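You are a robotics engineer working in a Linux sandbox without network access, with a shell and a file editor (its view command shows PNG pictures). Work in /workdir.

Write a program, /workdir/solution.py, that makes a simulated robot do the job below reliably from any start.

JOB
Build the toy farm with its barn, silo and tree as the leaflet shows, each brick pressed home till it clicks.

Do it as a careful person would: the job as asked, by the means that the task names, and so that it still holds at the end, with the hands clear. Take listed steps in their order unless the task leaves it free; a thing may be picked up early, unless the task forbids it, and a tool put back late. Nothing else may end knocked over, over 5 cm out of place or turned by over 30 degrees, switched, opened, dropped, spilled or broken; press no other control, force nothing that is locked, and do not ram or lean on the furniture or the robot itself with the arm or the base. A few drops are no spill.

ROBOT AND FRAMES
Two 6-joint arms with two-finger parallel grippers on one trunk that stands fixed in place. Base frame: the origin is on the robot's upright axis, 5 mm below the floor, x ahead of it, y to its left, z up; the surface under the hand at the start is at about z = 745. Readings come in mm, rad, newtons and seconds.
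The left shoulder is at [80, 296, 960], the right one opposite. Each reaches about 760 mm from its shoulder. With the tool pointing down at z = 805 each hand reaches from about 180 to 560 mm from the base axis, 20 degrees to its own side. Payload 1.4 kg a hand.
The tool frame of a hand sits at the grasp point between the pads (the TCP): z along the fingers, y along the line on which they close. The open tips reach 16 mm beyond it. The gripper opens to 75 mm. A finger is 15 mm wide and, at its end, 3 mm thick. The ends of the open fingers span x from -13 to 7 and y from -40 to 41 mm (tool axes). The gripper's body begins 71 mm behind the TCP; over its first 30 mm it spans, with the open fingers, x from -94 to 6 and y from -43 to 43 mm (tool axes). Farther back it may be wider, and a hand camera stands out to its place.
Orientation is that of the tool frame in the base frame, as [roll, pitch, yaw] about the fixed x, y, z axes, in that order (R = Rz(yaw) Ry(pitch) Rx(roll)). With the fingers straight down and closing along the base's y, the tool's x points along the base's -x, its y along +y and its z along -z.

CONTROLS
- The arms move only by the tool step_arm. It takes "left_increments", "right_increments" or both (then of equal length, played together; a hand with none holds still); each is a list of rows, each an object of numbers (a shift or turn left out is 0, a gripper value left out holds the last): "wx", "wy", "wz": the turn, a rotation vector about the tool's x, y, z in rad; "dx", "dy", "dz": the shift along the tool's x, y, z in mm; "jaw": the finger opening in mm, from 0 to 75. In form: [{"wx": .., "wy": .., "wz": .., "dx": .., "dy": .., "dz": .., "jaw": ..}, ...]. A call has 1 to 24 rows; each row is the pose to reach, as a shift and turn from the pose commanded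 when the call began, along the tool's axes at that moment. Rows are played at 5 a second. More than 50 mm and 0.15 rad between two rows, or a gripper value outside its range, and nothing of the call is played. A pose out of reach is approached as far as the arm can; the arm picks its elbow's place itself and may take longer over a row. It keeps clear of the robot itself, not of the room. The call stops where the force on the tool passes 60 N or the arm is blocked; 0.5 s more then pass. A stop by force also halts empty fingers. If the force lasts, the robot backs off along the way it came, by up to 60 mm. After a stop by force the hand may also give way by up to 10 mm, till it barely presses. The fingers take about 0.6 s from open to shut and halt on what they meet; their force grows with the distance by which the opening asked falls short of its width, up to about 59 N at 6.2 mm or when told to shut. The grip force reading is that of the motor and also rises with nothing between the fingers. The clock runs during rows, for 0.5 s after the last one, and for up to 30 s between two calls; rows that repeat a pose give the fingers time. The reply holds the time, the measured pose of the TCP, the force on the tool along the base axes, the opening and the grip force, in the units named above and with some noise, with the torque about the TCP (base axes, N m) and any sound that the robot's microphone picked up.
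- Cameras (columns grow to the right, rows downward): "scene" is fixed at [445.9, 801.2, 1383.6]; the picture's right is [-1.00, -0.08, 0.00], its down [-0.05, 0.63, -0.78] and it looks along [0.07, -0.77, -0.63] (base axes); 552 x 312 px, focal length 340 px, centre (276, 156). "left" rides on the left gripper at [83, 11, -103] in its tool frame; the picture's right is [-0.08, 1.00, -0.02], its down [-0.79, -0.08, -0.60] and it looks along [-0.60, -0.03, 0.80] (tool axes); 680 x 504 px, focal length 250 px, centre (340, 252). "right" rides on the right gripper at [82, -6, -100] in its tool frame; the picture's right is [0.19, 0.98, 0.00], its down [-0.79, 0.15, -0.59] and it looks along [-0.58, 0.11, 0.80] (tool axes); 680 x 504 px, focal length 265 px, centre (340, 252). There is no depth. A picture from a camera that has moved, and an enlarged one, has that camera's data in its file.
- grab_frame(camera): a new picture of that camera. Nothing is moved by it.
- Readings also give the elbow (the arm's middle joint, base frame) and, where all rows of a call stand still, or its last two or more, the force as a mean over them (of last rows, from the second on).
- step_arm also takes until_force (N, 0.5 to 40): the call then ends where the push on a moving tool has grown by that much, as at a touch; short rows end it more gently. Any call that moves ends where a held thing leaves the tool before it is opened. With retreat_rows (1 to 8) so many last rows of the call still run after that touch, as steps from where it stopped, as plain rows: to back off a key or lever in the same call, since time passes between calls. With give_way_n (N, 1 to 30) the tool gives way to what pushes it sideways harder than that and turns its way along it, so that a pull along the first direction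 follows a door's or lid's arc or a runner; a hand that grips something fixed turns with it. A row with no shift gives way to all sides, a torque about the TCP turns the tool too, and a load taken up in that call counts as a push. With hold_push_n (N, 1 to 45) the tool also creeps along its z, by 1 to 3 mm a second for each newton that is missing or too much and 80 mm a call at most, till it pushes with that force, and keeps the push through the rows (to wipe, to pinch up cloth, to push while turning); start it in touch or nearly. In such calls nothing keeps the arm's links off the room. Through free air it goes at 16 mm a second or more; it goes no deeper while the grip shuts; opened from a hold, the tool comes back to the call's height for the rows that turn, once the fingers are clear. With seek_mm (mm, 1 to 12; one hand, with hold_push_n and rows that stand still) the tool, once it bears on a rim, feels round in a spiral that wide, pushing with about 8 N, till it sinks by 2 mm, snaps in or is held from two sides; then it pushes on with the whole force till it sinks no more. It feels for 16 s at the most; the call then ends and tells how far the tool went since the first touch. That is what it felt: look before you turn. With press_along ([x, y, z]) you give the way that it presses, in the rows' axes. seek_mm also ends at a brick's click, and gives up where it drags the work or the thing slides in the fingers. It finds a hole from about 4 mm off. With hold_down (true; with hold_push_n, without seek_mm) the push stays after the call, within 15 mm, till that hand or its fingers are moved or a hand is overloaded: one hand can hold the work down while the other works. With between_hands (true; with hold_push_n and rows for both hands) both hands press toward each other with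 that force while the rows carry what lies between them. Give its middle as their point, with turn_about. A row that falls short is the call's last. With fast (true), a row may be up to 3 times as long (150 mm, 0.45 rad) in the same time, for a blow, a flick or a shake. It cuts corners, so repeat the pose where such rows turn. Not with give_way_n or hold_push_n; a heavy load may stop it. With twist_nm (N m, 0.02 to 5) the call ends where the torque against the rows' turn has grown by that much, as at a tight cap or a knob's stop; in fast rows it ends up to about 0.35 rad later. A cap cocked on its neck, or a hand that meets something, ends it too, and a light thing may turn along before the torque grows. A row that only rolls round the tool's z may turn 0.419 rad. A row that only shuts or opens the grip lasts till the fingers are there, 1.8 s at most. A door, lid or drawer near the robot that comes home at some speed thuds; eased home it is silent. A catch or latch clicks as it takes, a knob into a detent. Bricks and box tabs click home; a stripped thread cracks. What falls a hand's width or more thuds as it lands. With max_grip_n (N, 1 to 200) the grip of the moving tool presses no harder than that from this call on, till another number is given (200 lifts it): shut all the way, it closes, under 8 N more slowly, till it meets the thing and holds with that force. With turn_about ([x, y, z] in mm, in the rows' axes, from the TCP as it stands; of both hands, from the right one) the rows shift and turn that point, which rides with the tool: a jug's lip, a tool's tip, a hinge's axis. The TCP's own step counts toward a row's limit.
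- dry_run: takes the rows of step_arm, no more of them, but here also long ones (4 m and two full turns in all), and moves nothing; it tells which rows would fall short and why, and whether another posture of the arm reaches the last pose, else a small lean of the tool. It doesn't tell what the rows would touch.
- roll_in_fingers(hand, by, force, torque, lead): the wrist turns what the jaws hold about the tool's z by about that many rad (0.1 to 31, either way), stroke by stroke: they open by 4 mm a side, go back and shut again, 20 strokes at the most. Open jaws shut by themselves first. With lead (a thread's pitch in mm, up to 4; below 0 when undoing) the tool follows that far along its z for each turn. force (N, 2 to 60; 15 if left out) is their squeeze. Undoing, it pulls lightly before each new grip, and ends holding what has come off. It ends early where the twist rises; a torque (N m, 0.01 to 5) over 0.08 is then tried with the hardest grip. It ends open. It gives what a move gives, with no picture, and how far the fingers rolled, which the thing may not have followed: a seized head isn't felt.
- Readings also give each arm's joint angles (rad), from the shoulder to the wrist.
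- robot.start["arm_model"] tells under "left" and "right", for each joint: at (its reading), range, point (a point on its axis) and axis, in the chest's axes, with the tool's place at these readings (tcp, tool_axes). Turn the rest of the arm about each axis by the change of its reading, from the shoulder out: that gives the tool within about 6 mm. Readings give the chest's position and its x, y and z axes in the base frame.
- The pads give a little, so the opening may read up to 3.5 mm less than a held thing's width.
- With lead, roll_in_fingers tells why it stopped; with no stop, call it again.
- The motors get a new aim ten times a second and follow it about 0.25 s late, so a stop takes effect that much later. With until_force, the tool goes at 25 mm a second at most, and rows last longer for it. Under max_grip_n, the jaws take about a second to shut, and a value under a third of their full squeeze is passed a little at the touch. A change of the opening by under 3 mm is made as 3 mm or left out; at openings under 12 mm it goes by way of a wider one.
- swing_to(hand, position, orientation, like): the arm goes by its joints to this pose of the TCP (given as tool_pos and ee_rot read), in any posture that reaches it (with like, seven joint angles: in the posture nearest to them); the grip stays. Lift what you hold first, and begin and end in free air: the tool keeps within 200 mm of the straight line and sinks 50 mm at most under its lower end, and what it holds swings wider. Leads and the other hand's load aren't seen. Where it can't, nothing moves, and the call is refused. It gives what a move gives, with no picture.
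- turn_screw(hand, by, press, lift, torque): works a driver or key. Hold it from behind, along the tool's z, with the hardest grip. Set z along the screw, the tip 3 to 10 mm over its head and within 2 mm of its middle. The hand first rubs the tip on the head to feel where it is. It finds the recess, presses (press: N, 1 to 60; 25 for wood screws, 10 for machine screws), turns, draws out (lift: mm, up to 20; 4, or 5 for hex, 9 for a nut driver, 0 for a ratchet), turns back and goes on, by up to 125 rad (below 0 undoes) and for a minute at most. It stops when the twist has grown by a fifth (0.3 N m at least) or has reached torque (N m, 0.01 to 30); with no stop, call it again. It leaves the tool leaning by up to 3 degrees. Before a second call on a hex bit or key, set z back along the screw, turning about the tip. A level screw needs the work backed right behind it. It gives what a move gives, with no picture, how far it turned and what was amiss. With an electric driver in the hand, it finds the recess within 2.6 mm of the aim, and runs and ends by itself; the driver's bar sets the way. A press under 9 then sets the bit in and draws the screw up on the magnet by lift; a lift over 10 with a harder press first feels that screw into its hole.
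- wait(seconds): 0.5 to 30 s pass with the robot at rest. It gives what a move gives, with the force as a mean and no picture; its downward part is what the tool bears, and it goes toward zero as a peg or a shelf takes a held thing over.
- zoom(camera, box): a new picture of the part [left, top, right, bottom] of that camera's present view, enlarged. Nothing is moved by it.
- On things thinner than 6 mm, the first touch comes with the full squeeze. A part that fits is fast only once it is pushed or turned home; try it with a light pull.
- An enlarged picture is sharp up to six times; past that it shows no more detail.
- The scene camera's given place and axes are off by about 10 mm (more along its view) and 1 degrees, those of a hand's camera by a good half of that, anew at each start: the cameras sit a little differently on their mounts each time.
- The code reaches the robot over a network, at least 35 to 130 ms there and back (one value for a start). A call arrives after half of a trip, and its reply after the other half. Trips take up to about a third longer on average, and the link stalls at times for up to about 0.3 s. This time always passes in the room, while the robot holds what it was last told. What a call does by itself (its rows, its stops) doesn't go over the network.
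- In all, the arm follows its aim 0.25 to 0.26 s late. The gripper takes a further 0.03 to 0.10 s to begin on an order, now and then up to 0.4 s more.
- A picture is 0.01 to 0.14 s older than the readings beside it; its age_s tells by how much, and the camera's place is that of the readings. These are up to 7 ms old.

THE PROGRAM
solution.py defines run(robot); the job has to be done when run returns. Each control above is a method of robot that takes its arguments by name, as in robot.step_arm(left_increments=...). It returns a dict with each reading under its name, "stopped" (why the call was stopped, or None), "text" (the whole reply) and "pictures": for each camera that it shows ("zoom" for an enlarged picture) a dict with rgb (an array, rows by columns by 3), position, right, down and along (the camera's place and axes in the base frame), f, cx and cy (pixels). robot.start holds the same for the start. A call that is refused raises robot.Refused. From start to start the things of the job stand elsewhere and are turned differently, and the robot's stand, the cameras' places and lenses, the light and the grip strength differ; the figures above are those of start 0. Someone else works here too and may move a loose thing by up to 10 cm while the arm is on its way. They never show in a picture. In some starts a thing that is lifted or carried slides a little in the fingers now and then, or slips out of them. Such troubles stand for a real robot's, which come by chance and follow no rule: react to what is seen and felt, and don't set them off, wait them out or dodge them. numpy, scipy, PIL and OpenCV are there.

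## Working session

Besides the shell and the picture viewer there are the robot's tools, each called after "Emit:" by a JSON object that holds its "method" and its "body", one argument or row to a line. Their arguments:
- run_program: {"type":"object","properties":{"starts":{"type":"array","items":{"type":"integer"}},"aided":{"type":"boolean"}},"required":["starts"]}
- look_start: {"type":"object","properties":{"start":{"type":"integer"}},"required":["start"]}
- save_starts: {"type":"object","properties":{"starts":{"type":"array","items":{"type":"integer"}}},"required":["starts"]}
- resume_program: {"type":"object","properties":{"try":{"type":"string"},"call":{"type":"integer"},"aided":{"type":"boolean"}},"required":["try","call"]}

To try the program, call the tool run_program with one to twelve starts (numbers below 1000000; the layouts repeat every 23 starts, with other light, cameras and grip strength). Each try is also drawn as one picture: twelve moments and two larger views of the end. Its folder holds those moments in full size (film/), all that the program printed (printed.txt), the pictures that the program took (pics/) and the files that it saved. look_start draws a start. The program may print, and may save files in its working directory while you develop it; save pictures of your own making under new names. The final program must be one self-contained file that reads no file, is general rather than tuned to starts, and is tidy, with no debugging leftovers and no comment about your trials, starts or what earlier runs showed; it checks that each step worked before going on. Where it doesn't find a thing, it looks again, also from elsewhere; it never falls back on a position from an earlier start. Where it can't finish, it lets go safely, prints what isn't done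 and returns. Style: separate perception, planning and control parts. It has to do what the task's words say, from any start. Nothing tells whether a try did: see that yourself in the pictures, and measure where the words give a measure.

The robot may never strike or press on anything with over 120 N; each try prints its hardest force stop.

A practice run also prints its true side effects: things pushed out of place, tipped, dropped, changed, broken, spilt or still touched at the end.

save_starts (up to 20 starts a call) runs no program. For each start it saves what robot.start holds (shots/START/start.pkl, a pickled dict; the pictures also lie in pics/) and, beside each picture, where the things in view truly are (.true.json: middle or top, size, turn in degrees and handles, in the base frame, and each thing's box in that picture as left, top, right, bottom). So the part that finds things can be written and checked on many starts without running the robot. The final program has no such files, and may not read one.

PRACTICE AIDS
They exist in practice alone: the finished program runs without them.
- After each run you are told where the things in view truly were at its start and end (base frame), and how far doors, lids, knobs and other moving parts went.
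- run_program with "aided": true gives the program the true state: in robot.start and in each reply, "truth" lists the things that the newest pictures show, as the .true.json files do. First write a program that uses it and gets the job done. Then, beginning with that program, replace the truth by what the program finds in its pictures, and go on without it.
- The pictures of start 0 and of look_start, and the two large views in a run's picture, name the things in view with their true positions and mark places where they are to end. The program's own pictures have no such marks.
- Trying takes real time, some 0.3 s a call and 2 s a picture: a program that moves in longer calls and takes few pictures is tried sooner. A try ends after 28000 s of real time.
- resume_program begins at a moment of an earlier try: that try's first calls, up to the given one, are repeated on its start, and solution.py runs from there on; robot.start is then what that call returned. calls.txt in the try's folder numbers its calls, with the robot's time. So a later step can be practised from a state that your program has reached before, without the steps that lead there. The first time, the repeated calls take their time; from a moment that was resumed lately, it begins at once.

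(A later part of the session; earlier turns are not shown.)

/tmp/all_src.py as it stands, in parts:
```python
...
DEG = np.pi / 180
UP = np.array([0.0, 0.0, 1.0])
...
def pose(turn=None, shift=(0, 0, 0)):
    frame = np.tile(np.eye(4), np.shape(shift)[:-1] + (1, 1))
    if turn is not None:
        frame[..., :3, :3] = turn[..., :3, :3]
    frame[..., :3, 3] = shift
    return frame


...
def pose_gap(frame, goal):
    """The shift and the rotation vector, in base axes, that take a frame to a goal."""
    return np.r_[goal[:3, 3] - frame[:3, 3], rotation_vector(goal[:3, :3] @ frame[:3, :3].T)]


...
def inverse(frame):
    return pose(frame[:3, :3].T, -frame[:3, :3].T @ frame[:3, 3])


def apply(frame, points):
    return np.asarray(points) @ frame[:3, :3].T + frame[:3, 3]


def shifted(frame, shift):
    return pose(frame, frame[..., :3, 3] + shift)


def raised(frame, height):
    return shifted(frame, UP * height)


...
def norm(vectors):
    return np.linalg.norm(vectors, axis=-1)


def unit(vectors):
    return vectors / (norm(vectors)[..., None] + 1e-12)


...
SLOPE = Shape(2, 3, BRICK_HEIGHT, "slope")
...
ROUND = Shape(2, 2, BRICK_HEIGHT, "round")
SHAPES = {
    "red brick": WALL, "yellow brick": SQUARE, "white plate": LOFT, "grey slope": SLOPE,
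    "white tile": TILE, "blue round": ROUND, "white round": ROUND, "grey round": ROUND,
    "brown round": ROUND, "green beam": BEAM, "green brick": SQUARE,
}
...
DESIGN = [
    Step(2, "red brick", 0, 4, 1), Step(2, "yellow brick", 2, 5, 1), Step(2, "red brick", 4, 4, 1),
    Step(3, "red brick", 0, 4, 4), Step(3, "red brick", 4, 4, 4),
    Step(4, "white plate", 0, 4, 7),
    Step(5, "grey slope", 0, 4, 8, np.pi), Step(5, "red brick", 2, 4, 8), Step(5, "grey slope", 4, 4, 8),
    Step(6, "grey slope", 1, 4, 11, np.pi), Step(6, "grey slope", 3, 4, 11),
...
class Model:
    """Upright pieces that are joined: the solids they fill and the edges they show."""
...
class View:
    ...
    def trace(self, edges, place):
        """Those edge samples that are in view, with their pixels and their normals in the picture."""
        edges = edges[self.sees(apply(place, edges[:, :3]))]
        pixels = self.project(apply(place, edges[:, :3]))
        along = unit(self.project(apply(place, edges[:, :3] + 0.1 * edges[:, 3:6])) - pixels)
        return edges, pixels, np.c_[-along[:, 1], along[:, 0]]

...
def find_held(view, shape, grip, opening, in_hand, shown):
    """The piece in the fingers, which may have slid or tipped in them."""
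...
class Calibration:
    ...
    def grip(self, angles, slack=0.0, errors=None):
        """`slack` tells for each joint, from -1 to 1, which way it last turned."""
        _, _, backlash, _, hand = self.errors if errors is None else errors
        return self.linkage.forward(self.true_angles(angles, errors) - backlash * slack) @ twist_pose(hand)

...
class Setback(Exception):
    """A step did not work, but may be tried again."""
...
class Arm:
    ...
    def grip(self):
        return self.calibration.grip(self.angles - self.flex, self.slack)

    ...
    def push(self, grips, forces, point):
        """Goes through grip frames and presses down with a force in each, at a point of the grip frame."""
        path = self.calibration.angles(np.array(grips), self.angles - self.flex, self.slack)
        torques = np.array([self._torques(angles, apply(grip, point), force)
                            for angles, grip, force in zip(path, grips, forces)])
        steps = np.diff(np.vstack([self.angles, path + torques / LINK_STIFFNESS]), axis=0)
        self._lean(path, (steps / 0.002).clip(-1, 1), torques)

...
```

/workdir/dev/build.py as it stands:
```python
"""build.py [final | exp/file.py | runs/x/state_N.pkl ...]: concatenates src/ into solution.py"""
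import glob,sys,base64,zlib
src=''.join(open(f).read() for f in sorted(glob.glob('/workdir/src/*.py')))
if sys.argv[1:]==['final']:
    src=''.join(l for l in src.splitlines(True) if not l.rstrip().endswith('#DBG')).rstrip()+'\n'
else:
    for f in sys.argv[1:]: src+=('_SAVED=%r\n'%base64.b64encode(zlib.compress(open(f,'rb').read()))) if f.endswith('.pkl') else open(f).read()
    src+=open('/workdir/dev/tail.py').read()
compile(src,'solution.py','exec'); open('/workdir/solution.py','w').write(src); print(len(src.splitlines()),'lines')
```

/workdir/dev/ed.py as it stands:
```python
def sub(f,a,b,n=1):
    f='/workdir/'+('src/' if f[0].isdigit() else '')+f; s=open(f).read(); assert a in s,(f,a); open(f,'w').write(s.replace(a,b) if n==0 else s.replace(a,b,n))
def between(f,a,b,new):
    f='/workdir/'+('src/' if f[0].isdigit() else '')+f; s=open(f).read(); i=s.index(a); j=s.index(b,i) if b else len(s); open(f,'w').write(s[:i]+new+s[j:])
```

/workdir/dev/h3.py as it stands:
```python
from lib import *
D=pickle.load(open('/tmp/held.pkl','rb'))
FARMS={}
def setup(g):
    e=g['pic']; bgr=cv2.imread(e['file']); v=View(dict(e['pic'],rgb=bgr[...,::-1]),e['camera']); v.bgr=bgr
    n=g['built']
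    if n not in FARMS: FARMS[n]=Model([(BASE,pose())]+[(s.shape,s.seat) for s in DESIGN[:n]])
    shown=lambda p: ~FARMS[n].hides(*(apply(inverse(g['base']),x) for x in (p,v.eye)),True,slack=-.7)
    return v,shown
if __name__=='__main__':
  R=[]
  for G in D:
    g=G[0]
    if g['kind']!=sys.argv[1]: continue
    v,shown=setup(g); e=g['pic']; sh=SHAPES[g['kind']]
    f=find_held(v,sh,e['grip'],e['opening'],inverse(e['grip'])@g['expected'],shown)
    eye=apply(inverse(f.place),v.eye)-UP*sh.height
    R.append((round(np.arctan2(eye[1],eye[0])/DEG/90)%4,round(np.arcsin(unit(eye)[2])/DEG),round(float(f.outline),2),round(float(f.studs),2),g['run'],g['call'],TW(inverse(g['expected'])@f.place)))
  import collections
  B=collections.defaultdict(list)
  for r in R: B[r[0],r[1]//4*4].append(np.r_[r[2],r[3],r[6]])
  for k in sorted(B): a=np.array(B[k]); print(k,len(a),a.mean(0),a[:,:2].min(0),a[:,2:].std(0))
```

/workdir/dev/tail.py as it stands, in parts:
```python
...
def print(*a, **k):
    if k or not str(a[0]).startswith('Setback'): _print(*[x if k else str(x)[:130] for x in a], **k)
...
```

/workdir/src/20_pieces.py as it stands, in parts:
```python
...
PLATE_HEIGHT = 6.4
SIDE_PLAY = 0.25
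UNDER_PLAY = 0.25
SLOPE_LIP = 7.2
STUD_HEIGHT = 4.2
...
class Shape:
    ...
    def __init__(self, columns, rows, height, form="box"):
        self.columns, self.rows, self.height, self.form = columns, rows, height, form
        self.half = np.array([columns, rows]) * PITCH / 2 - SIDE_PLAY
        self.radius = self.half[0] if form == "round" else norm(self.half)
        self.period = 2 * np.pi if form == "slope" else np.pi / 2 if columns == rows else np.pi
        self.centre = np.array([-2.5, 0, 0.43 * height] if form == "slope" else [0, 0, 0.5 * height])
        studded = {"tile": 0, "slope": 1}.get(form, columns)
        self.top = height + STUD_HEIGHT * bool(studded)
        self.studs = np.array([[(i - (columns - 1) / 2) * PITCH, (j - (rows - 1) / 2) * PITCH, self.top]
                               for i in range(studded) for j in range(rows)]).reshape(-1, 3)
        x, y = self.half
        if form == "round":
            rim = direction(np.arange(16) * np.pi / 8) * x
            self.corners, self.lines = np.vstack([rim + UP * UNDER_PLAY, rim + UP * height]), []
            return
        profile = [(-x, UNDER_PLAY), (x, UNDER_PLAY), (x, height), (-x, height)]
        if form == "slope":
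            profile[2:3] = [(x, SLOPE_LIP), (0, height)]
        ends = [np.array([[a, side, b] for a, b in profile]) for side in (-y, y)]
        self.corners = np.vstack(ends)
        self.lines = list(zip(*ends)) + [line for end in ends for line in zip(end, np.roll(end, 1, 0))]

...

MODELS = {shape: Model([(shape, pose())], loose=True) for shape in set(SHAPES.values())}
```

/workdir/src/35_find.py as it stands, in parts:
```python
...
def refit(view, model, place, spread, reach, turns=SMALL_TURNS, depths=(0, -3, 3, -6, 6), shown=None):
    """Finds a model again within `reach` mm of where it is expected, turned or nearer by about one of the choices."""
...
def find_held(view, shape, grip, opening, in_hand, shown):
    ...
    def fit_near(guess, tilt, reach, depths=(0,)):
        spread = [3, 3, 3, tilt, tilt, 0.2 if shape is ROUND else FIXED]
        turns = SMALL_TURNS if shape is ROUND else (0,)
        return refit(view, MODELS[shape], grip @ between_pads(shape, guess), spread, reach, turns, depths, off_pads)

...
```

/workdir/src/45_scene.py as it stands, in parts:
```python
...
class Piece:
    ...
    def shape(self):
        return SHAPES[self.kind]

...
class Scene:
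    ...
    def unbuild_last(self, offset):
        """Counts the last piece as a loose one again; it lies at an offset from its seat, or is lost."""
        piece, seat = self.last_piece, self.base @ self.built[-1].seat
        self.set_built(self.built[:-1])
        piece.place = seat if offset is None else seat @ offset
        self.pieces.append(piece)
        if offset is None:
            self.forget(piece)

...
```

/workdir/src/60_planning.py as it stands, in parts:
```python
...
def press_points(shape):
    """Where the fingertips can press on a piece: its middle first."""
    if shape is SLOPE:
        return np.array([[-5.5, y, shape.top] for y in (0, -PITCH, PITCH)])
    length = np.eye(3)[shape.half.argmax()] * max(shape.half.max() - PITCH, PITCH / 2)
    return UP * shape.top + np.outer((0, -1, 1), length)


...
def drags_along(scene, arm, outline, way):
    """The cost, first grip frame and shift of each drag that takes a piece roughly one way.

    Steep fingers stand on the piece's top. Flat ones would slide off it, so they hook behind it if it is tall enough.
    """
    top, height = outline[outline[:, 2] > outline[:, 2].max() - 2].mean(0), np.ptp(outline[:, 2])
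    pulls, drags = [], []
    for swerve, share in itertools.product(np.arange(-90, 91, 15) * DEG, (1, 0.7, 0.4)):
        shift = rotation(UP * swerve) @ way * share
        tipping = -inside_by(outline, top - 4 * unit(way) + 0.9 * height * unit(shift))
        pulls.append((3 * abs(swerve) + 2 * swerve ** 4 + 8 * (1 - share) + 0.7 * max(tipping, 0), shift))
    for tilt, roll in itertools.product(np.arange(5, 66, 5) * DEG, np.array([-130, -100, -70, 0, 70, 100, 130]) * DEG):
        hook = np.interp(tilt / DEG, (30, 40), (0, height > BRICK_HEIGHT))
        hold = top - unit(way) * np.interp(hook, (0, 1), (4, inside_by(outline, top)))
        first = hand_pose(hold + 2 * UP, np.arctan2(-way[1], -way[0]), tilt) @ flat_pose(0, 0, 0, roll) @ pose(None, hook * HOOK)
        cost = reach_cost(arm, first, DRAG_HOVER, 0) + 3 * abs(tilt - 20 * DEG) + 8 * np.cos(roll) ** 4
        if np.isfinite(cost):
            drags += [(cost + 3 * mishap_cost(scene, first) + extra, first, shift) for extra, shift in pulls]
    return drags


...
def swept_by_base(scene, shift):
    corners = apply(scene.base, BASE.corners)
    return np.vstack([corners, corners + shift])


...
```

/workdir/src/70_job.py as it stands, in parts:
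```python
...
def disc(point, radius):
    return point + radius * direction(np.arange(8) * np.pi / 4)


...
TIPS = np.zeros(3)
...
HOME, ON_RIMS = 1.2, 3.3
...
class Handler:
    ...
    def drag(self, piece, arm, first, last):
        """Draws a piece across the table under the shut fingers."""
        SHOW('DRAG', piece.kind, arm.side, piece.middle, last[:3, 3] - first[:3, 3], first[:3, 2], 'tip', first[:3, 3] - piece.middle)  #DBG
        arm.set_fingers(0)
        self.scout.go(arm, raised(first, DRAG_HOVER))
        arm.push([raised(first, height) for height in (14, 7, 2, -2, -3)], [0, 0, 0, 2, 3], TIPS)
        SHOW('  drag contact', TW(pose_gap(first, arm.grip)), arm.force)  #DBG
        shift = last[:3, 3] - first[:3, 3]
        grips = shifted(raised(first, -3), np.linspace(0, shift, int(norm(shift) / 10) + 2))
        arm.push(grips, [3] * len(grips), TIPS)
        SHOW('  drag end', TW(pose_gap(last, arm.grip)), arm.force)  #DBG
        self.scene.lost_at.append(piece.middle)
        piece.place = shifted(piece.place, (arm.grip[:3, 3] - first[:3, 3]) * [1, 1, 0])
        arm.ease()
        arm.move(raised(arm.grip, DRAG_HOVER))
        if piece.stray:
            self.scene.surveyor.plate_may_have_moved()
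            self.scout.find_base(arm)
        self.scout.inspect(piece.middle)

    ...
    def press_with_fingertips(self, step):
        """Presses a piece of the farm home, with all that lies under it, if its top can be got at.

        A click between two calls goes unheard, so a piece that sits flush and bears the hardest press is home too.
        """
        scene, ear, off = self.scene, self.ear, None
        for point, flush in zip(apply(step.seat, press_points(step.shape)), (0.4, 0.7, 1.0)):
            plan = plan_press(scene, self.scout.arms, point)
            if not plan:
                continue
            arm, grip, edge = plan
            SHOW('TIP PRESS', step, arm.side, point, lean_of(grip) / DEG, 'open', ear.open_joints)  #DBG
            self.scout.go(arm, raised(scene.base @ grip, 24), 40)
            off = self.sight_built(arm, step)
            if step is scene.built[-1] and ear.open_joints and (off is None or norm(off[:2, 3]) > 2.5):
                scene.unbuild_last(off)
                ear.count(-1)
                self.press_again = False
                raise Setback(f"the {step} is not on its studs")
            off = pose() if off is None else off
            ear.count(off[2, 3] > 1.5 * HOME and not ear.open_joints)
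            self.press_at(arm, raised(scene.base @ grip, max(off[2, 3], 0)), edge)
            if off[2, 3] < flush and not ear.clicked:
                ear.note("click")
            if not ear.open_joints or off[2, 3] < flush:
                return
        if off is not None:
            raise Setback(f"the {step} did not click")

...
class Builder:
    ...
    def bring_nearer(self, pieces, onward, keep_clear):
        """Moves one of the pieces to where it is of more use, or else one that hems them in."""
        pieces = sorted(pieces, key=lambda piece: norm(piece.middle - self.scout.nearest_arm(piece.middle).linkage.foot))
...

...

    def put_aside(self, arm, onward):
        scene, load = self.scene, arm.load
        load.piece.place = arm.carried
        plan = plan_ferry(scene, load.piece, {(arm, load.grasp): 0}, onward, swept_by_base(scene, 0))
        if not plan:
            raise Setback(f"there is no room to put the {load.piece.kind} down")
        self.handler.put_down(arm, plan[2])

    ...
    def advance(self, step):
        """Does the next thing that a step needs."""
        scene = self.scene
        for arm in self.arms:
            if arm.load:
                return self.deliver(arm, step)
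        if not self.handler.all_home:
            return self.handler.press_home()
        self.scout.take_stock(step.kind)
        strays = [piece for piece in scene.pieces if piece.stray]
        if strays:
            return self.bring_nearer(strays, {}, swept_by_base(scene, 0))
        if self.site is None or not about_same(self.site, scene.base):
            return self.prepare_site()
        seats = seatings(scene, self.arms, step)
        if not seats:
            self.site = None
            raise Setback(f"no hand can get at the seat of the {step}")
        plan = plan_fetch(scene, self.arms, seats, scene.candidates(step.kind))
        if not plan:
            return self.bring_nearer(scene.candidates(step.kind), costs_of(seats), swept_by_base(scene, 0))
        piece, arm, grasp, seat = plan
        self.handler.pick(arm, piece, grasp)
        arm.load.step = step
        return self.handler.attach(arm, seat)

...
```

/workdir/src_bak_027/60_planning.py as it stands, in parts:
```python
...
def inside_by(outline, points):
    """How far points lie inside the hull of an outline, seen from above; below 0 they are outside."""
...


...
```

View /workdir/view/a.png

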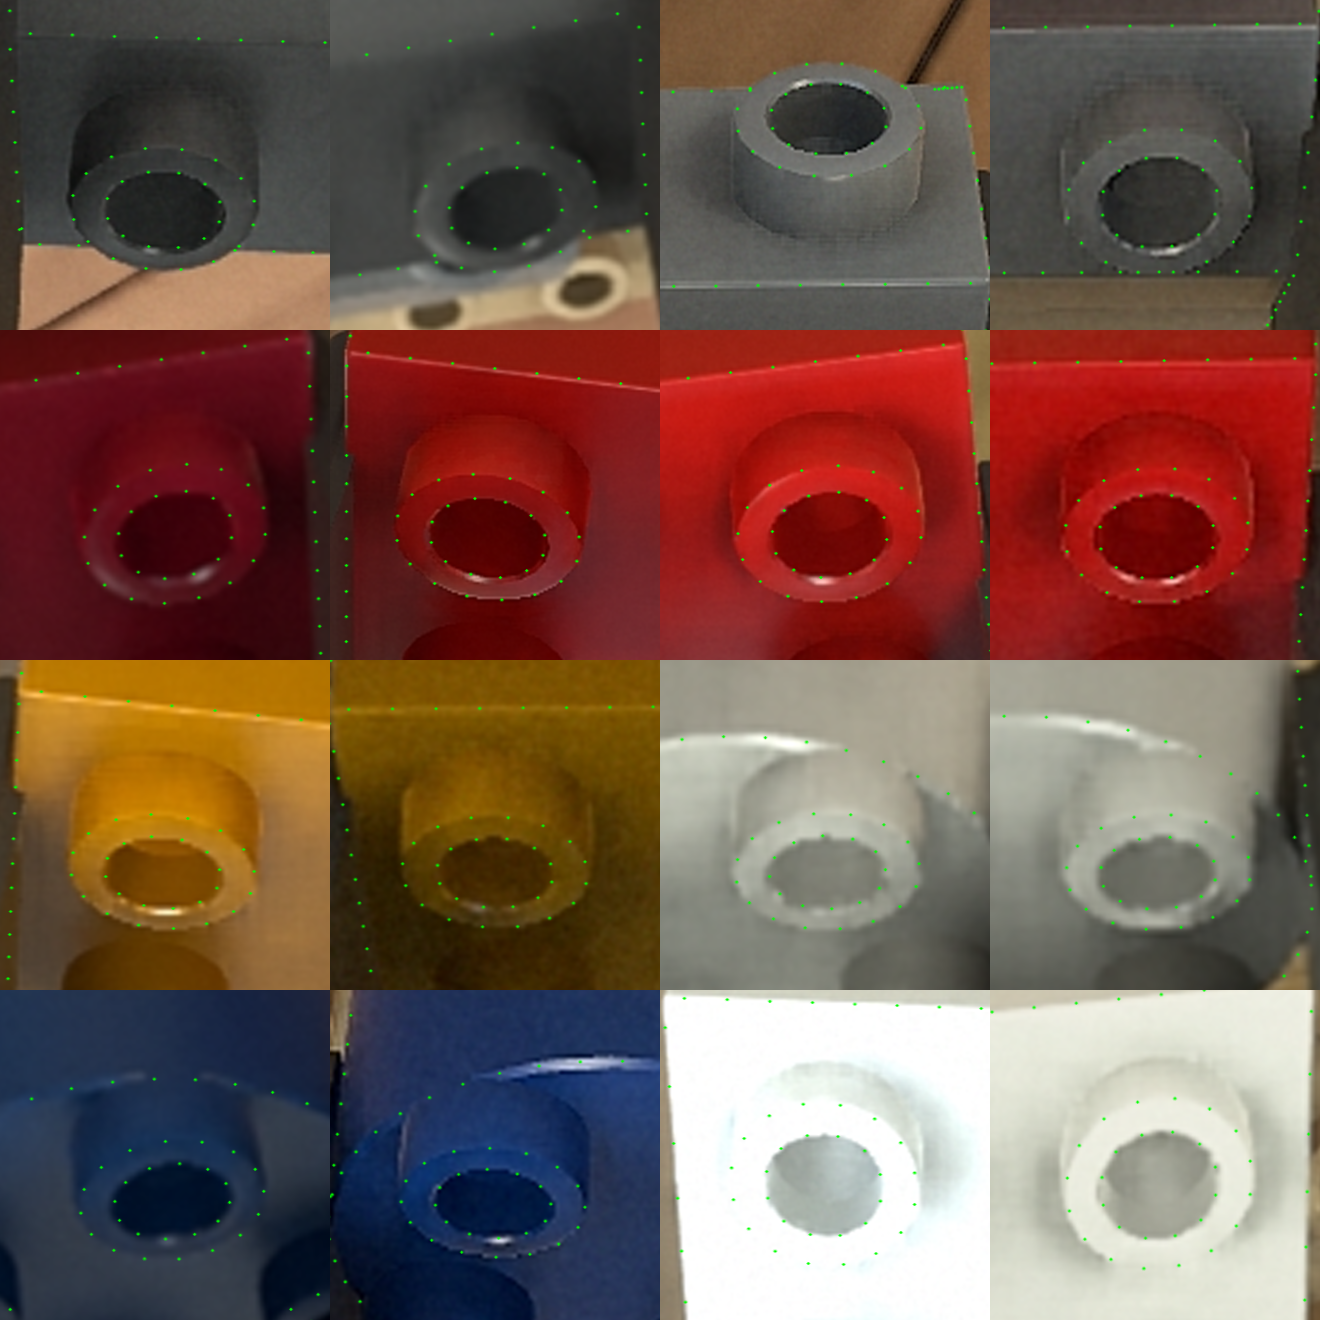

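```bash
cd /workdir/dev && cat > h5.py <<'EOF'
from h3 import *
import lib, collections
variant,kinds=sys.argv[1],sys.argv[2].split(',')
orig=Model.edges_seen
def seen(self,eye):
    E=orig(self,eye)
    if 'f' in variant:
        out=np.cross(E[:,3:6],UP); far=(E[:,6]<0)&(E[:,2]>1)&((out*unit(eye-E[:,:3])).sum(1)<-0.15); E=E[~far]
    if 'g' in variant:
        for planes in self.prisms:
            for pl in planes:
                on=np.abs(E[:,:3]@pl[:3]+pl[3])<0.05; c=unit(eye-E[:,:3])@pl[:3]
                E=E[~(on&(c>0.01)&(c<0.13))]
    return E
Model.edges_seen=seen
ev=[]
lib.SHOW=lambda *a: ev.append(a)
B=collections.defaultdict(list)
for G in D:
    if G[0]['kind'] not in kinds or len(G)<3 or G[-1]['newbase'] is None: continue
    sh=SHAPES[G[0]['kind']]; h=inverse(G[0]['pic']['grip'])@G[0]['expected']; hs=[]; sc=[]
    for g in (G[0],G[1],G[-1]):
        v,shown=setup(g); e=g['pic']; ev.clear()
        f=find_held(v,sh,e['grip'],e['opening'],h,shown); h=inverse(e['grip'])@f.place; hs.append(h); sc.append(f.score)
        if ev: print(g['run'],g['call'],g['kind'],round(float(ev[0][1]),2),round(float(ev[0][2]),2),ev[0][3])
    seat=g['newbase']@DESIGN[g['built']].seat
    off=pose_gap(seat,f.place)[:3]; fw=unit((f.place[:3,3]-v.eye)*[1,1,0])
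    eye=apply(inverse(f.place),v.eye)
    if abs(pose_gap(seat,g['place'])[2])<0.9:
        B[G[0]['kind'],(round(np.arctan2(eye[1],eye[0])/DEG/90)%4)*(sh is SLOPE)].append([off@fw,off[2],norm((hs[0]-hs[1])[:3,3]),sc[0],sc[1]])
for k in sorted(B): a=np.array(B[k]); print(variant,k,len(a),'mean',a.mean(0),'sd',a.std(0),'min',a.min(0),'max',a.max(0)[:3])
EOF
(python h5.py 0 'grey slope' > /tmp/a0 & python h5.py f 'grey slope' > /tmp/a1; wait; python h5.py fg 'grey slope' > /tmp/a2 & python h5.py g 'grey slope' > /tmp/a3; wait); cat /tmp/a[0-3]
```

```text
034_start138 566 grey slope 0.51 0.73 [ 1.53  0.02  0.8   0.02 -4.16  0.  ]
038_start155 639 grey slope 0.48 0.73 [-14.26   0.23   0.58   0.28  -3.96   0.02]
045_start220 461 grey slope 0.54 0.58 [-2.89 -0.12 -0.56 -0.11  5.68  0.  ]
0 ('grey slope', 0) 77 mean [-0.03  0.08  0.11  0.65  0.7 ] sd [0.21 0.21 0.08 0.07 0.1 ] min [-0.62 -0.46  0.01  0.5   0.5 ] max [0.59 0.6  0.44]
0 ('grey slope', 2) 73 mean [-0.15  0.08  0.22  0.71  0.75] sd [1.7  0.47 0.24 0.09 0.09] min [-14.46  -0.42   0.01   0.55   0.55] max [1.13 3.67 1.77]
034_start138 566 grey slope 0.79 0.87 [ 0.53 -0.06  0.11 -0.06 -1.14  0.  ]
f ('grey slope', 0) 77 mean [-0.02  0.07  0.1   0.84  0.84] sd [0.21 0.2  0.08 0.05 0.05] min [-0.53 -0.5   0.01  0.68  0.68] max [0.57 0.6  0.36]
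f ('grey slope', 2) 73 mean [0.03 0.06 0.2  0.84 0.89] sd [0.22 0.39 0.16 0.06 0.05] min [-0.54 -0.53  0.01  0.71  0.74] max [0.65 2.89 0.61]
031_start123 784 grey slope 0.85 0.88 [ 0.99  0.08  0.3   0.24 -2.19  0.  ]
034_start138 566 grey slope 0.79 0.87 [ 0.53 -0.06  0.11 -0.06 -1.14  0.  ]
038_start154 500 grey slope 0.83 0.92 [ 0.41 -0.1   0.6  -0.43 -2.02  0.  ]
fg ('grey slope', 0) 77 mean [-0.02  0.07  0.1   0.84  0.84] sd [0.21 0.2  0.08 0.05 0.05] min [-0.53 -0.5   0.01  0.68  0.68] max [0.57 0.6  0.36]
fg ('grey slope', 2) 73 mean [0.05 0.05 0.21 0.84 0.89] sd [0.25 0.39 0.17 0.07 0.06] min [-0.49 -0.53  0.01  0.68  0.74] max [1.17 2.89 0.78]
034_start138 566 grey slope 0.51 0.73 [ 1.53  0.02  0.8   0.02 -4.16  0.  ]
034_start145 493 grey slope 0.62 0.72 [ 0.04  0.09  0.36  0.33 -1.05  0.  ]
038_start154 500 grey slope 0.71 0.79 [ 0.44 -0.09  0.6  -0.41 -2.02  0.  ]
038_start155 639 grey slope 0.48 0.72 [ -5.8   -0.09   2.5   -0.33 -22.54  -0.07]
045_start220 466 grey slope 0.73 0.79 [ 0.71 -0.11  0.36 -0.31 -1.83 -0.01]
g ('grey slope', 0) 77 mean [-0.03  0.08  0.11  0.65  0.7 ] sd [0.21 0.21 0.08 0.07 0.1 ] min [-0.62 -0.46  0.01  0.5   0.5 ] max [0.59 0.6  0.44]
g ('grey slope', 2) 73 mean [-0.03  0.1   0.22  0.72  0.76] sd [0.83 0.59 0.24 0.09 0.09] min [-6.71 -0.42  0.01  0.55  0.57] max [1.13 3.67 1.77]
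```

```bash
cd /workdir/dev && K='red brick,yellow brick,white plate,blue round,white round,brown round,green beam,green brick'; (timeout 570 python h5.py 0 "$K" > /tmp/a0 & timeout 570 python h5.py f "$K" > /tmp/a1; wait); cat /tmp/a[01] | sed 's/  */ /g'
```

```text
034_start144 676 white round 0.47 0.56 [-0.25 -0.15 0.24 0.39 0.04 0.05]
034_start145 279 white plate 0.74 0.93 [-1.49 0. 1.42 0.04 1.3 0.03]
038_start153 814 brown round 0.54 0.61 [ 0.13 -0.21 0.71 -0.89 -1.98 -0.11]
038_start154 755 white round 0.53 0.61 [-0.03 0.09 0.51 0.43 -1.58 0.13]
038_start155 225 red brick 0.58 0.66 [ 0.1 0.02 0.08 0.06 -0.58 0. ]
038_start156 737 brown round 0.42 0.52 [-0.12 0.02 0.1 0.45 0.19 0.04]
038_start157 617 blue round 0.53 0.57 [-1.02 -1.11 -1.11 0.12 2.01 -1.14]
038_start162 613 blue round 0.55 0.63 [-0.2 0.07 -0.04 0.67 1.31 0.59]
045_start212 401 white plate 0.85 0.94 [-1.3 0.01 0.98 -0.06 0.88 0. ]
045_start213 692 blue round 0.53 0.63 [-0.39 -0.34 0.22 -0.64 0.63 -0.11]
0 ('blue round', 0) 64 mean [ 0.53 -0.34 0.17 0.63 0.63] sd [0.38 0.26 0.13 0.06 0.06] min [-0.61 -0.79 0.01 0.5 0.49] max [1.2 0.43 0.6 ]
0 ('brown round', 0) 34 mean [ 0.59 -0.3 0.1 0.64 0.62] sd [0.32 0.32 0.08 0.06 0.06] min [ 0.03 -0.84 0.02 0.52 0.48] max [1.44 0.77 0.34]
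0 ('green beam', 0) 37 mean [ 0.3 -0.13 0.09 0.81 0.8 ] sd [0.13 0.15 0.08 0.04 0.04] min [-0.08 -0.48 0.01 0.7 0.72] max [0.59 0.17 0.37]
0 ('green brick', 0) 35 mean [ 0.17 -0.03 0.21 0.72 0.72] sd [0.52 0.38 0.16 0.05 0.05] min [-1. -0.7 0.03 0.58 0.63] max [1.63 0.86 0.61]
0 ('red brick', 0) 198 mean [0.13 0.02 0.17 0.74 0.75] sd [0.35 0.22 0.15 0.05 0.06] min [-1.24 -0.52 0.01 0.62 0.59] max [0.73 0.82 0.84]
0 ('white plate', 0) 36 mean [-0.18 0.17 0.04 0.95 0.95] sd [0.28 0.25 0.04 0.02 0.02] min [-0.98 -0.86 0. 0.9 0.91] max [0.89 0.7 0.22]
0 ('white round', 0) 104 mean [ 0.17 -0.07 0.16 0.66 0.66] sd [0.4 0.28 0.12 0.08 0.09] min [-0.38 -0.87 0.01 0.5 0.49] max [2.14 0.42 0.58]
0 ('yellow brick', 0) 40 mean [0.03 0.08 0.27 0.74 0.81] sd [0.21 0.17 0.21 0.06 0.05] min [-0.46 -0.28 0.03 0.6 0.69] max [0.42 0.43 0.99]
034_start145 279 white plate 0.78 0.96 [-1.34 -0.01 1.27 0.01 1.31 0.02]
038_start159 648 white round 0.66 0.75 [-0.01 -0.02 -0.18 -0.93 -0.07 -0.23]
045_start212 401 white plate 0.9 0.98 [-1.14 0.03 0.8 -0.05 0.9 0. ]
045_start215 774 brown round 0.62 0.71 [ 0.03 0.05 -0.19 0.22 0.87 0.04]
f ('blue round', 0) 64 mean [ 0.62 -0.41 0.16 0.76 0.76] sd [0.45 0.34 0.13 0.06 0.06] min [-0.63 -1.97 0.01 0.66 0.66] max [2.13 0.42 0.64]
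f ('brown round', 0) 34 mean [ 0.71 -0.41 0.1 0.75 0.74] sd [0.37 0.29 0.08 0.05 0.05] min [ 0.22 -1.19 0.02 0.66 0.66] max [1.82 0.01 0.41]
f ('green beam', 0) 37 mean [ 0.31 -0.14 0.09 0.89 0.89] sd [0.13 0.16 0.08 0.04 0.04] min [-0.03 -0.56 0.01 0.78 0.79] max [0.65 0.13 0.34]
f ('green brick', 0) 35 mean [ 0.19 -0.04 0.2 0.83 0.83] sd [0.52 0.38 0.15 0.06 0.06] min [-1.04 -0.65 0.01 0.7 0.72] max [1.54 0.85 0.59]
f ('red brick', 0) 198 mean [ 0.15 -0. 0.17 0.84 0.84] sd [0.36 0.22 0.15 0.05 0.05] min [-1.17 -0.49 0.01 0.72 0.73] max [0.72 0.76 0.83]
f ('white plate', 0) 36 mean [-0.19 0.19 0.03 0.98 0.98] sd [0.27 0.24 0.03 0.02 0.02] min [-0.96 -0.74 0.01 0.93 0.93] max [0.8 0.68 0.22]
f ('white round', 0) 104 mean [ 0.2 -0.1 0.16 0.74 0.74] sd [0.46 0.33 0.11 0.06 0.06] min [-0.51 -1.75 0.02 0.61 0.58] max [2.23 0.41 0.51]
f ('yellow brick', 0) 40 mean [0.05 0.06 0.25 0.83 0.86] sd [0.21 0.18 0.19 0.05 0.05] min [-0.43 -0.37 0.04 0.74 0.75] max [0.45 0.43 0.94]
```

```bash
cd /workdir/dev && python - <<'EOF'
s=open('h5.py').read()
s=s.replace("    if 'g' in variant:","""    if 'p' in variant:
        out=np.cross(E[:,3:6],UP); far=(E[:,6]<0)&(E[:,2]>1)&((out*unit(eye-E[:,:3])).sum(1)<-0.15); E=E.copy(); E[far,6]=0
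    if 'r' in variant and self.drums:
        E=E.copy(); m=np.abs(norm(E[:,:2])-ROUND.radius)<.01; E[m,:2]*=0.993
    if 'g' in variant:""")
open('h5.py','w').write(s)
EOF
K='blue round,white round,brown round'; (timeout 570 python h5.py p "$K,grey slope" > /tmp/a0 & (python h5.py fr "$K" > /tmp/a1; python h5.py pr "$K" > /tmp/a2); wait); cat /tmp/a[012] | sed 's/  */ /g'
```

```text
p ('blue round', 0) 64 mean [ 0.68 -0.47 0.15 0.77 0.77] sd [0.42 0.3 0.12 0.05 0.05] min [-0.38 -1.61 0.02 0.68 0.67] max [2.02 0.16 0.57]
p ('brown round', 0) 34 mean [ 0.76 -0.46 0.11 0.77 0.76] sd [0.31 0.22 0.08 0.05 0.05] min [ 0.18 -0.97 0.02 0.67 0.69] max [ 1.52 -0.11 0.33]
p ('grey slope', 0) 77 mean [-0. 0.05 0.11 0.83 0.83] sd [0.19 0.18 0.09 0.05 0.05] min [-0.47 -0.42 0.01 0.68 0.67] max [0.52 0.57 0.42]
p ('grey slope', 2) 73 mean [0.04 0.04 0.21 0.83 0.88] sd [0.24 0.39 0.17 0.06 0.05] min [-0.62 -0.41 0.01 0.71 0.75] max [0.95 2.95 0.76]
p ('white round', 0) 104 mean [ 0.21 -0.12 0.15 0.75 0.74] sd [0.43 0.32 0.11 0.05 0.06] min [-0.54 -1.33 0.01 0.62 0.59] max [2.09 0.41 0.53]
034_start143 783 blue round 0.75 0.85 [ 0.22 0.12 0.08 0.79 -0.4 -0.16]
034_start143 795 white round 0.78 0.86 [ 0.08 -0.23 -0.06 -0.66 -0.3 0.04]
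fr ('blue round', 0) 64 mean [ 0.43 -0.27 0.16 0.76 0.76] sd [0.38 0.32 0.11 0.06 0.06] min [-0.51 -1.46 0.02 0.66 0.65] max [1.56 0.35 0.6 ]
fr ('brown round', 0) 34 mean [ 0.35 -0.17 0.11 0.75 0.74] sd [0.25 0.21 0.08 0.06 0.06] min [-0.03 -0.54 0.02 0.66 0.66] max [0.87 0.19 0.39]
fr ('white round', 0) 104 mean [-0.16 0.16 0.16 0.74 0.73] sd [0.41 0.29 0.11 0.06 0.06] min [-0.78 -0.97 0.02 0.6 0.58] max [1.83 0.7 0.52]
pr ('blue round', 0) 64 mean [ 0.6 -0.41 0.15 0.77 0.77] sd [0.4 0.32 0.1 0.05 0.05] min [-0.01 -1.28 0.01 0.67 0.67] max [1.66 0.03 0.45]
pr ('brown round', 0) 34 mean [ 0.45 -0.25 0.1 0.77 0.76] sd [0.32 0.23 0.07 0.05 0.05] min [ 0.04 -0.97 0.01 0.67 0.68] max [1.58 0.1 0.31]
pr ('white round', 0) 104 mean [-0.13 0.13 0.16 0.74 0.74] sd [0.39 0.28 0.11 0.05 0.06] min [-0.72 -0.64 0.02 0.61 0.59] max [1.74 0.59 0.57]
```

```bash
cd /workdir && python - <<'EOF'
import glob,re
for f in sorted(glob.glob('runs/0[234]*/trace.txt')):
    if int(f[5:8])<25: continue
    L=open(f).read().split('\n')
    for i,l in enumerate(L):
        if 'TIP PRESS' in l:
            blk=[]
            for m in L[i+1:]:
                if re.search(r'\] [A-Z]{3}',m): break
                blk.append(m)
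            lb=[m for m in blk if 'last built' in m]
            if not lb: continue
            v=eval(lb[0][lb[0].rindex('['):]) if ',' in lb[0] else None
            if v and (v[2]>2 or abs(v[0])+abs(v[1])>1.3) and '045_start220' not in f:
                print(f[5:18],lb[0].replace('  last built','')[:110],'|',l[-6:],'CLICK' if any('click' in m.lower() for m in blk) else '-', sum('tip press' in m for m in blk))
EOF
```

```text
025_start100/ [686 692s]  0.94 0.87 [1.24, 0.54, 4.06, 0.18, 0.92, 0.06] |  180.0 - 6
025_start100/ [701 706s]  0.92 0.87 [1.4, 0.21, 3.98, 0.32, 0.82, 0.25] |  180.0 - 6
025_start100/ [714 720s]  0.95 0.93 [1.4, 0.18, 3.89, 0.2, 0.84, 0.3] |  180.0 - 6
025_start100/ [729 735s]  0.95 0.91 [0.06, 0.26, 3.8, 0.39, 2.98, -0.04] |  180.0 CLICK 2
025_start100/ [1033 1080s]  0.72 0.56 [0.87, 1.76, 4.19, -8.01, 7.56, 2.41] |  180.0 - 6
025_start100/ [1047 1094s]  0.7 0.48 [-0.54, -1.02, 2.8, 5.52, -6.64, -0.27] |  180.0 CLICK 1
025_start110/ [255 304s]  0.9 0.87 [-1.73, 1.28, 3.9, -0.44, -0.85, 0.29] |  180.0 - 6
025_start110/ [269 320s]  0.91 0.83 [-0.65, 1.19, 4.02, -0.49, -0.58, 0.61] |  180.0 - 6
025_start110/ [283 336s]  0.9 0.91 [0.04, 0.92, 3.75, -0.29, -1.04, 2.22] |  180.0 CLICK 3
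025_start111/ [614 794s]  0.15 0.15 [0.38, -0.08, 2.67, -0.54, 2.21, -1.65] |  172.0 - 0
034_start138/ [617 724s]  0.84 0.84 [-0.02, -0.13, 2.81, -1.47, 7.8, -0.04] | open 1 CLICK 5
045_start211/ [310 391s]  white plate of step 4 0.97 1.08 [0.29, 0.02, 2.73, -0.05, 0.51, 0.04] | open 1 CLICK 5
```

```bash
cd /workdir/dev && python - <<'EOF'
from ed import *
sub('20_pieces.py','''SIDE_PLAY = 0.25
''','''SIDE_PLAY = 0.25
ROUND_PLAY = 0.37
''')
sub('20_pieces.py','''PITCH / 2 - SIDE_PLAY
''','''PITCH / 2 - (ROUND_PLAY if form == "round" else SIDE_PLAY)
''')
sub('20_pieces.py','''MODELS = {shape: Model([(shape, pose())], loose=True) for shape in set(SHAPES.values())}
''','''class HeldModel(Model):
    """A piece as it is seen in the hand: so much aslant that what lies behind its studs may be brighter than they are."""

    def edges_seen(self, eye):
        edges = super().edges_seen(eye)
        facing = (np.cross(edges[:, 3:6], UP) * unit(eye - edges[:, :3])).sum(1)
        edges[(edges[:, 6] < 0) & (edges[:, 2] > STUD_HEIGHT) & (facing < -0.15), 6] = 0
        return edges


MODELS = {shape: Model([(shape, pose())], loose=True) for shape in set(SHAPES.values())}
HELD_MODELS = {shape: HeldModel([(shape, pose())], loose=True) for shape in MODELS}
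''')
sub('35_find.py','refit(view, MODELS[shape], grip @ between_pads','refit(view, HELD_MODELS[shape], grip @ between_pads')
EOF
cd ..; grep -c "no hand can" runs/0[234]*/trace.txt | grep -v ':0'; grep -B6 -A6 "SETBACK" runs/045_start218/trace.txt | cut -c1-260; grep "DRAG\|drag\|SETBACK\|PICK grey slope\|PUT" runs/045_start212/trace.txt | sed -n '8,48p' | cut -c1-170
```

```text
runs/045_start220/trace.txt:8
[473 589s]   gripped 46.5 [-0.2 -0.1  0.5  0.1 -0.2  0.1]
[474 590s] PUT grey slope [433.6 -83.7 733.1] lean 0.0
[476 593s]   in hand 0.9 0.71 [ 0.5  0.  -0.2 -0.   0.   0. ]
[477 595s]   put z -0.12 lean 0.21 True
[480 598s] PICK grey slope left [431.8 -86.2 742.7] tilt 16.0 width 47.5
[483 610s]   TEXT step_arm ['left hand out of reach, approached as far as the arm can: row 17 (row 17: joint 4 at its end (1 is at the shoulder); short by 11.0 mm and 0.035 rad)']
[484 610s] SETBACK the left arm did not get there: out of reach
[486 612s] PICK grey slope left [431.8 -86.2 742.7] tilt 16.0 width 47.5
[488 616s]   close look 0.89 0.93 [ 0. -0. -0. -0. -0. -0.] z -0.37
[488 616s]   approach True [ 0.5  4.  -0.4] -0.0
[488 616s]     settle [ -2.9   2.8 -28.    0.1   0.2  -0. ] [ 5.1 13.5  6.7  5.3  6.4  6.5] [-3.2 -5.  13.2 -7.7  0.5 -1.7]
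[489 617s]     settle [ 2.9 -4.7  7.9 -0.9 -0.7 -0. ] [ 5.1 13.9  5.8  4.4  6.4  6.5] [-3.2 -5.8 11.2 -5.9  0.5 -1.7]
[490 618s]     settle [ 0.4 -2.2  2.1 -0.4 -0.3 -0.2] [ 5.4 13.9  5.8  3.9  6.4  6.3] [-2.7 -5.8 11.2 -7.   0.5 -1.9]
[354 477s] PUT white plate [434.4  50.3 748. ] lean 0.0
[415 546s] PICK grey slope right [ 430.5 -254.9  756.7] tilt 16.0 width 47.5
[454 586s] PUT red brick [416.4  50.3 747.9] lean 0.0
[488 624s] PICK grey slope right [ 604.7 -371.3  756.8] tilt 24.0 width 47.5
[495 633s] PUT grey slope [ 452.4 -363.7  747.9] lean 0.0
[501 643s] PICK grey slope right [ 452.5 -362.5  757.5] tilt 16.0 width 47.5
[531 679s] DRAG grey slope right [ 666.  -290.7  757.1] [-83.5  81.    0. ] [ 0.4  0.  -0.9] tip [ 3.9 -7.9 15.8]
[534 687s]   drag contact [-0.9  3.1  1.8 -0.2  0.2  0.3] [ 0.1 -0.1  5.6]
[535 690s]   drag end [-14.7  -2.1 -19.9  -0.9   3.5  -0. ] [ 5.6  0.1 -1.3]
[543 702s] DRAG grey slope right [ 638.3 -265.7  758.4] [-67.   59.5   0. ] [ 0.3  0.  -0.9] tip [ 3.8 -7.8 15.8]
[546 711s]   drag contact [-2.1 -0.1 -0.4  0.2  0.4 -0.2] [-5.6 -0.4  6. ]
[547 713s]   drag end [-13.3  -0.9 -15.8   0.2   3.1   0.1] [ 3.5 -0.3 -1.6]
[555 725s] DRAG grey slope right [ 633.9 -262.3  759. ] [-64.2  56.3   0. ] [ 0.3  0.  -0.9] tip [ 3.8 -7.7 15.8]
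[558 733s]   drag contact [-1.9 -0.7 -1.  -0.4  0.5 -0.1] [-0.2 -0.6  5.4]
[559 736s]   drag end [-14.7  -2.  -18.9  -0.3   3.4  -0.1] [ 5.6  1.6 -2.4]
[567 747s] DRAG grey slope right [ 632.  -261.5  760.2] [-46.5  69.4   0. ] [ 0.3  0.  -0.9] tip [ 3.7 -7.8 15.8]
[570 755s]   drag contact [-2.9 -0.9 -2.   0.1  0.5 -0.3] [-4.9 -0.2  4.1]
[571 758s]   drag end [-14.4  -2.3 -20.6  -0.1   3.6  -0.1] [ 5.   1.5 -1.3]
[579 769s] DRAG grey slope right [ 629.4 -259.4  758.2] [-42.9  37.2   0. ] [ 0.3  0.  -0.9] tip [ 3.7 -7.7 15.8]
[582 778s]   drag contact [-1.7 -0.2 -0.4  0.2  0.3 -0.3] [-3.9 -0.1  6. ]
[583 780s]   drag end [-12.9  -2.5 -18.4  -0.7   3.   -0.4] [ 3.8  0.7 -1.8]
[589 788s] DRAG grey slope right [ 625.  -257.6  757.7] [-40.8  35.1   0. ] [ 0.3  0.  -0.9] tip [ 3.7 -7.7 15.8]
[592 797s]   drag contact [-1.3 -0.6  0.4  0.2  0.  -0.2] [ 0.2 -0.3  4.8]
[593 799s]   drag end [-13.9  -3.  -19.6  -0.6   3.   -0.3] [ 4.1  1.2 -1.5]
[599 807s] DRAG grey slope right [ 620.9 -254.3  757.3] [-41.5  60.1   0. ] [ 0.3  0.  -0.9] tip [ 3.7 -7.7 15.8]
[602 816s]   drag contact [-1.5  0.4  0.9 -0.1  0.1  0. ] [0.8 0.9 6.7]
[603 818s]   drag end [-12.2  -0.9 -18.   -0.1   3.    0.1] [3.6 0.4 0. ]
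[611 830s] DRAG grey slope right [ 619.1 -251.6  758.1] [-54.7  46.    0. ] [ 0.3  0.  -0.9] tip [ 3.7 -7.7 15.8]
[614 838s]   drag contact [-1.3 -1.  -0.1  0.1  0.2 -0.2] [-1.1 -0.2  5. ]
[615 841s]   drag end [-13.4  -2.8 -18.3  -0.6   3.3  -0.3] [ 5.4  1.1 -2.4]
[623 852s] DRAG grey slope right [ 614.6 -249.6  758. ] [-38.7  54.9   0. ] [ 0.3  0.  -0.9] tip [ 3.7 -7.7 15.8]
[626 859s]   drag contact [-0.4  0.6  0.3  0.1  0.  -0.1] [0.5 0.2 4.8]
[627 861s]   drag end [ -9.9  -2.7 -18.7  -0.6   2.4  -0.2] [ 6.5  0.4 -1.8]
[633 869s] DRAG grey slope right [ 603.9 -232.3  758.8] [-57.8   8.    0. ] [ 0.3  0.  -0.9] tip [ 3.7 -7.5 15.8]
[636 876s]   drag contact [-2.6 -0.1 -0.8  0.1  0.2 -0. ] [-4.1 -0.2  5.6]
[637 878s]   drag end [ 4.4 -0.  -2.6 -0.1 -0.9 -0.1] [5.2 1.6 1.7]
[641 883s] PICK grey slope right [ 562.7 -226.5  757.7] tilt 16.0 width 47.5
[650 898s] SETBACK the base plate is not where it was
[675 922s] DRAG grey slope right [ 671.3 -489.4  757.9] [-150.1    5.8    0. ] [ 0.5 -0.2 -0.8] tip [15.  -4.1 13.5]
[678 931s]   drag contact [ -9.5   3.2 -18.6   1.    2.6  -0.1] [-5.8  1.3  4.5]
[679 935s]   drag end [-10.9   6.9 -18.    1.7   2.9   0.3] [ 4.8 -2.1 -2.3]
```

```bash
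cd /workdir && python - <<'EOF'
import glob,re,numpy as np,collections
B=collections.defaultdict(list)
def vecs(l): return [np.array(x.split(),float) for x in re.findall(r'\[([-\d. ]+)\]',l)]
for f in sorted(glob.glob('runs/0[34]*/trace.txt')):
    if int(f[5:8])<31: continue
    L=open(f).read().split('\n')
    for i,l in enumerate(L):
        m=re.search(r'DRAG (\w+ \w+)',l)
        if not m: continue
        mid,shift,ax=vecs(l)[:3]
        c=[x for x in L[i+1:i+4] if 'drag contact' in x]; e=[x for x in L[i+1:i+5] if 'drag end' in x]
        if not e: continue
        nx=[vecs(x)[0] for x in L[i+1:] if re.search(r'(DRAG|PICK) '+m[1],x)]
        if not nx: continue
        prog=(nx[0]-mid)@shift/(shift@shift); tilt=np.degrees(np.arccos(-ax[2]/np.linalg.norm(ax)))
        B[m[1].split()[1],tilt>33,int(f[5:8])>=39].append((round(prog,1),round(vecs(e[0])[0][2]),f[5:17]))
for k in sorted(B): print(k,len(B[k]),[x for x in B[k] if x[0]<.6])
EOF
```

```text
('brick', np.False_, False) 4 []
('brick', np.False_, True) 7 [(np.float64(-0.6), -13, '040_start152'), (np.float64(-0.1), 0, '040_start158'), (np.float64(-0.0), 5, '041_start158')]
('brick', np.True_, False) 7 []
('brick', np.True_, True) 4 [(np.float64(-0.6), 1, '040_start139')]
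('plate', np.False_, False) 14 []
('plate', np.True_, False) 6 []
('plate', np.True_, True) 1 []
('round', np.False_, True) 1 []
('round', np.True_, False) 5 []
('round', np.True_, True) 6 [(np.float64(0.2), -20, '039_start158'), (np.float64(-0.6), 2, '040_start141')]
('slope', np.False_, False) 10 []
('slope', np.False_, True) 20 [(np.float64(-0.0), 0, '040_start143'), (np.float64(0.5), 0, '040_start147'), (np.float64(0.2), -3, '040_start147'), (np.float64(0.3), -20, '045_start212'), (np.float64(0.1), -16, '045_start212'), (np.float64(0.0), -19, '045_start212'), (np.float64(0.0), -21, '045_start212'), (np.float64(0.1), -18, '045_start212'), (np.float64(0.1), -20, '045_start212'), (np.float64(0.0), -18, '045_start212'), (np.float64(0.1), -18, '045_start212'), (np.float64(0.3), -19, '045_start212'), (np.float64(-0.0), -18, '045_start214')]
('slope', np.True_, False) 13 [(np.float64(0.0), -20, '034_start139'), (np.float64(0.0), -20, '034_start139'), (np.float64(0.0), -21, '034_start139'), (np.float64(0.1), -21, '034_start139'), (np.float64(0.1), -20, '034_start139'), (np.float64(0.1), -20, '034_start139'), (np.float64(0.5), -18, '038_start152'), (np.float64(0.3), -20, '038_start155')]
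('slope', np.True_, True) 3 []
('tile', np.False_, False) 1 []
('tile', np.False_, True) 1 []
('tile', np.True_, False) 1 []
('tile', np.True_, True) 2 []
```

```bash
cd /workdir/dev && python - <<'EOF'
from ed import *
sub('60_planning.py','''    Steep fingers stand on the piece's top. Flat ones would slide off it, so they hook behind it if it is tall enough.
''','''    Steep fingers stand on the piece's top. Flat ones would slide off it, so they hook behind it if it is tall enough.
    After a mishap, hooking is the first choice.
''')
sub('60_planning.py','''+ 3 * abs(tilt - 20 * DEG) + 8 * np.cos(roll) ** 4
''','''+ 3 * abs(tilt - 20 * DEG) + 8 * np.cos(roll) ** 4
        cost -= 6 * hook * bool(scene.mishaps)
''')
sub('70_job.py','''        shift = last[:3, 3] - first[:3, 3]
        grips = shifted(raised(first, -3), np.linspace(0, shift, int(norm(shift) / 10) + 2))
        arm.push(grips, [3] * len(grips), TIPS)
''','''        shift, level = last[:3, 3] - first[:3, 3], arm.grip[2, 3]
        grips = shifted(raised(first, -3), np.linspace(0, shift, int(norm(shift) / 10) + 2))
        arm.push(grips, [3] * len(grips), TIPS)
        if arm.grip[2, 3] < level - 10:
            self.scene.mishaps.append(first)
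''')
sub('45_scene.py','''        piece.place = seat if offset is None else seat @ offset
''','''        piece.place, piece.stray = seat if offset is None else seat @ offset, True
''')
sub('70_job.py','''        for point, flush in zip(apply(step.seat, press_points(step.shape)), (0.4, 0.7, 1.0)):
''','''        for point, flush, leeway in zip(apply(step.seat, press_points(step.shape)), (0.4, 0.7, 1.0), (1.0, 0.6, 0.0)):
''')
sub('70_job.py','''            if step is scene.built[-1] and ear.open_joints and (off is None or norm(off[:2, 3]) > 2.5):
''','''            astray = off is None or norm(off[:2, 3]) > (leeway if off[2, 3] > ON_RIMS else 2.5)
            if astray and step is scene.built[-1] and ear.open_joints:
''')
sub('70_job.py','''        if not seats:
            self.site = None
            raise Setback(f"no hand can get at the seat of the {step}")
''','''        if not seats:
            return self.clear_seat(step)
''')
sub('70_job.py','''    def put_aside(self, arm, onward):
''','''    def clear_seat(self, step):
        """Takes away a piece that lies near a seat at which no hand can get."""
        scene, self.site = self.scene, None
        around = disc(apply(scene.base, step.seat[:3, 3]), step.shape.radius + 60)
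        near = [piece for piece in scene.pieces if inside_by(around, piece.middle) > 0]
        if not near:
            raise Setback(f"no hand can get at the seat of the {step}")
        self.bring_nearer(near, {}, np.vstack([swept_by_base(scene, 0), around]))

    def put_aside(self, arm, onward):
''')
EOF
cd ..; ls runs/045_start220/state_*.pkl | tr '\n' ' '; cat exp/resume.py; ls runs/045_start212/state_5*.pkl
```

```text
runs/045_start220/state_0.pkl runs/045_start220/state_112.pkl runs/045_start220/state_127.pkl runs/045_start220/state_170.pkl runs/045_start220/state_181.pkl runs/045_start220/state_203.pkl runs/045_start220/state_213.pkl runs/045_start220/state_246.pkl runs/045_start220/state_271.pkl runs/045_start220/state_303.pkl runs/045_start220/state_331.pkl runs/045_start220/state_34.pkl runs/045_start220/state_404.pkl runs/045_start220/state_425.pkl runs/045_start220/state_449.pkl runs/045_start220/state_546.pkl runs/045_start220/state_592.pkl runs/045_start220/state_639.pkl runs/045_start220/state_684.pkl runs/045_start220/state_733.pkl runs/045_start220/state_781.pkl runs/045_start220/state_831.pkl runs/045_start220/state_853.pkl runs/045_start220/state_855.pkl runs/045_start220/state_857.pkl runs/045_start220/state_859.pkl runs/045_start220/state_861.pkl runs/045_start220/state_863.pkl runs/045_start220/state_865.pkl runs/045_start220/state_867.pkl runs/045_start220/state_869.pkl runs/045_start220/state_871.pkl def run(robot):
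    builder = RESUME(robot)['builder']; builder.ready = True
    for a in builder.arms: a.goal = a.angles
    for stage in (builder.build, builder.put_loads_aside, builder.withdraw):
        try: stage()
        except Defeat as defeat: print(f"Giving up: {defeat}.")
    print([str(s) for s in builder.scene.to_build])
runs/045_start212/state_501.pkl
runs/045_start212/state_529.pkl
runs/045_start212/state_539.pkl
runs/045_start212/state_551.pkl
runs/045_start212/state_563.pkl
runs/045_start212/state_575.pkl
runs/045_start212/state_587.pkl
runs/045_start212/state_597.pkl
```

```bash
cd /workdir && python dev/build.py runs/045_start220/state_546.pkl exp/resume.py
```

```text
2852 lines
```

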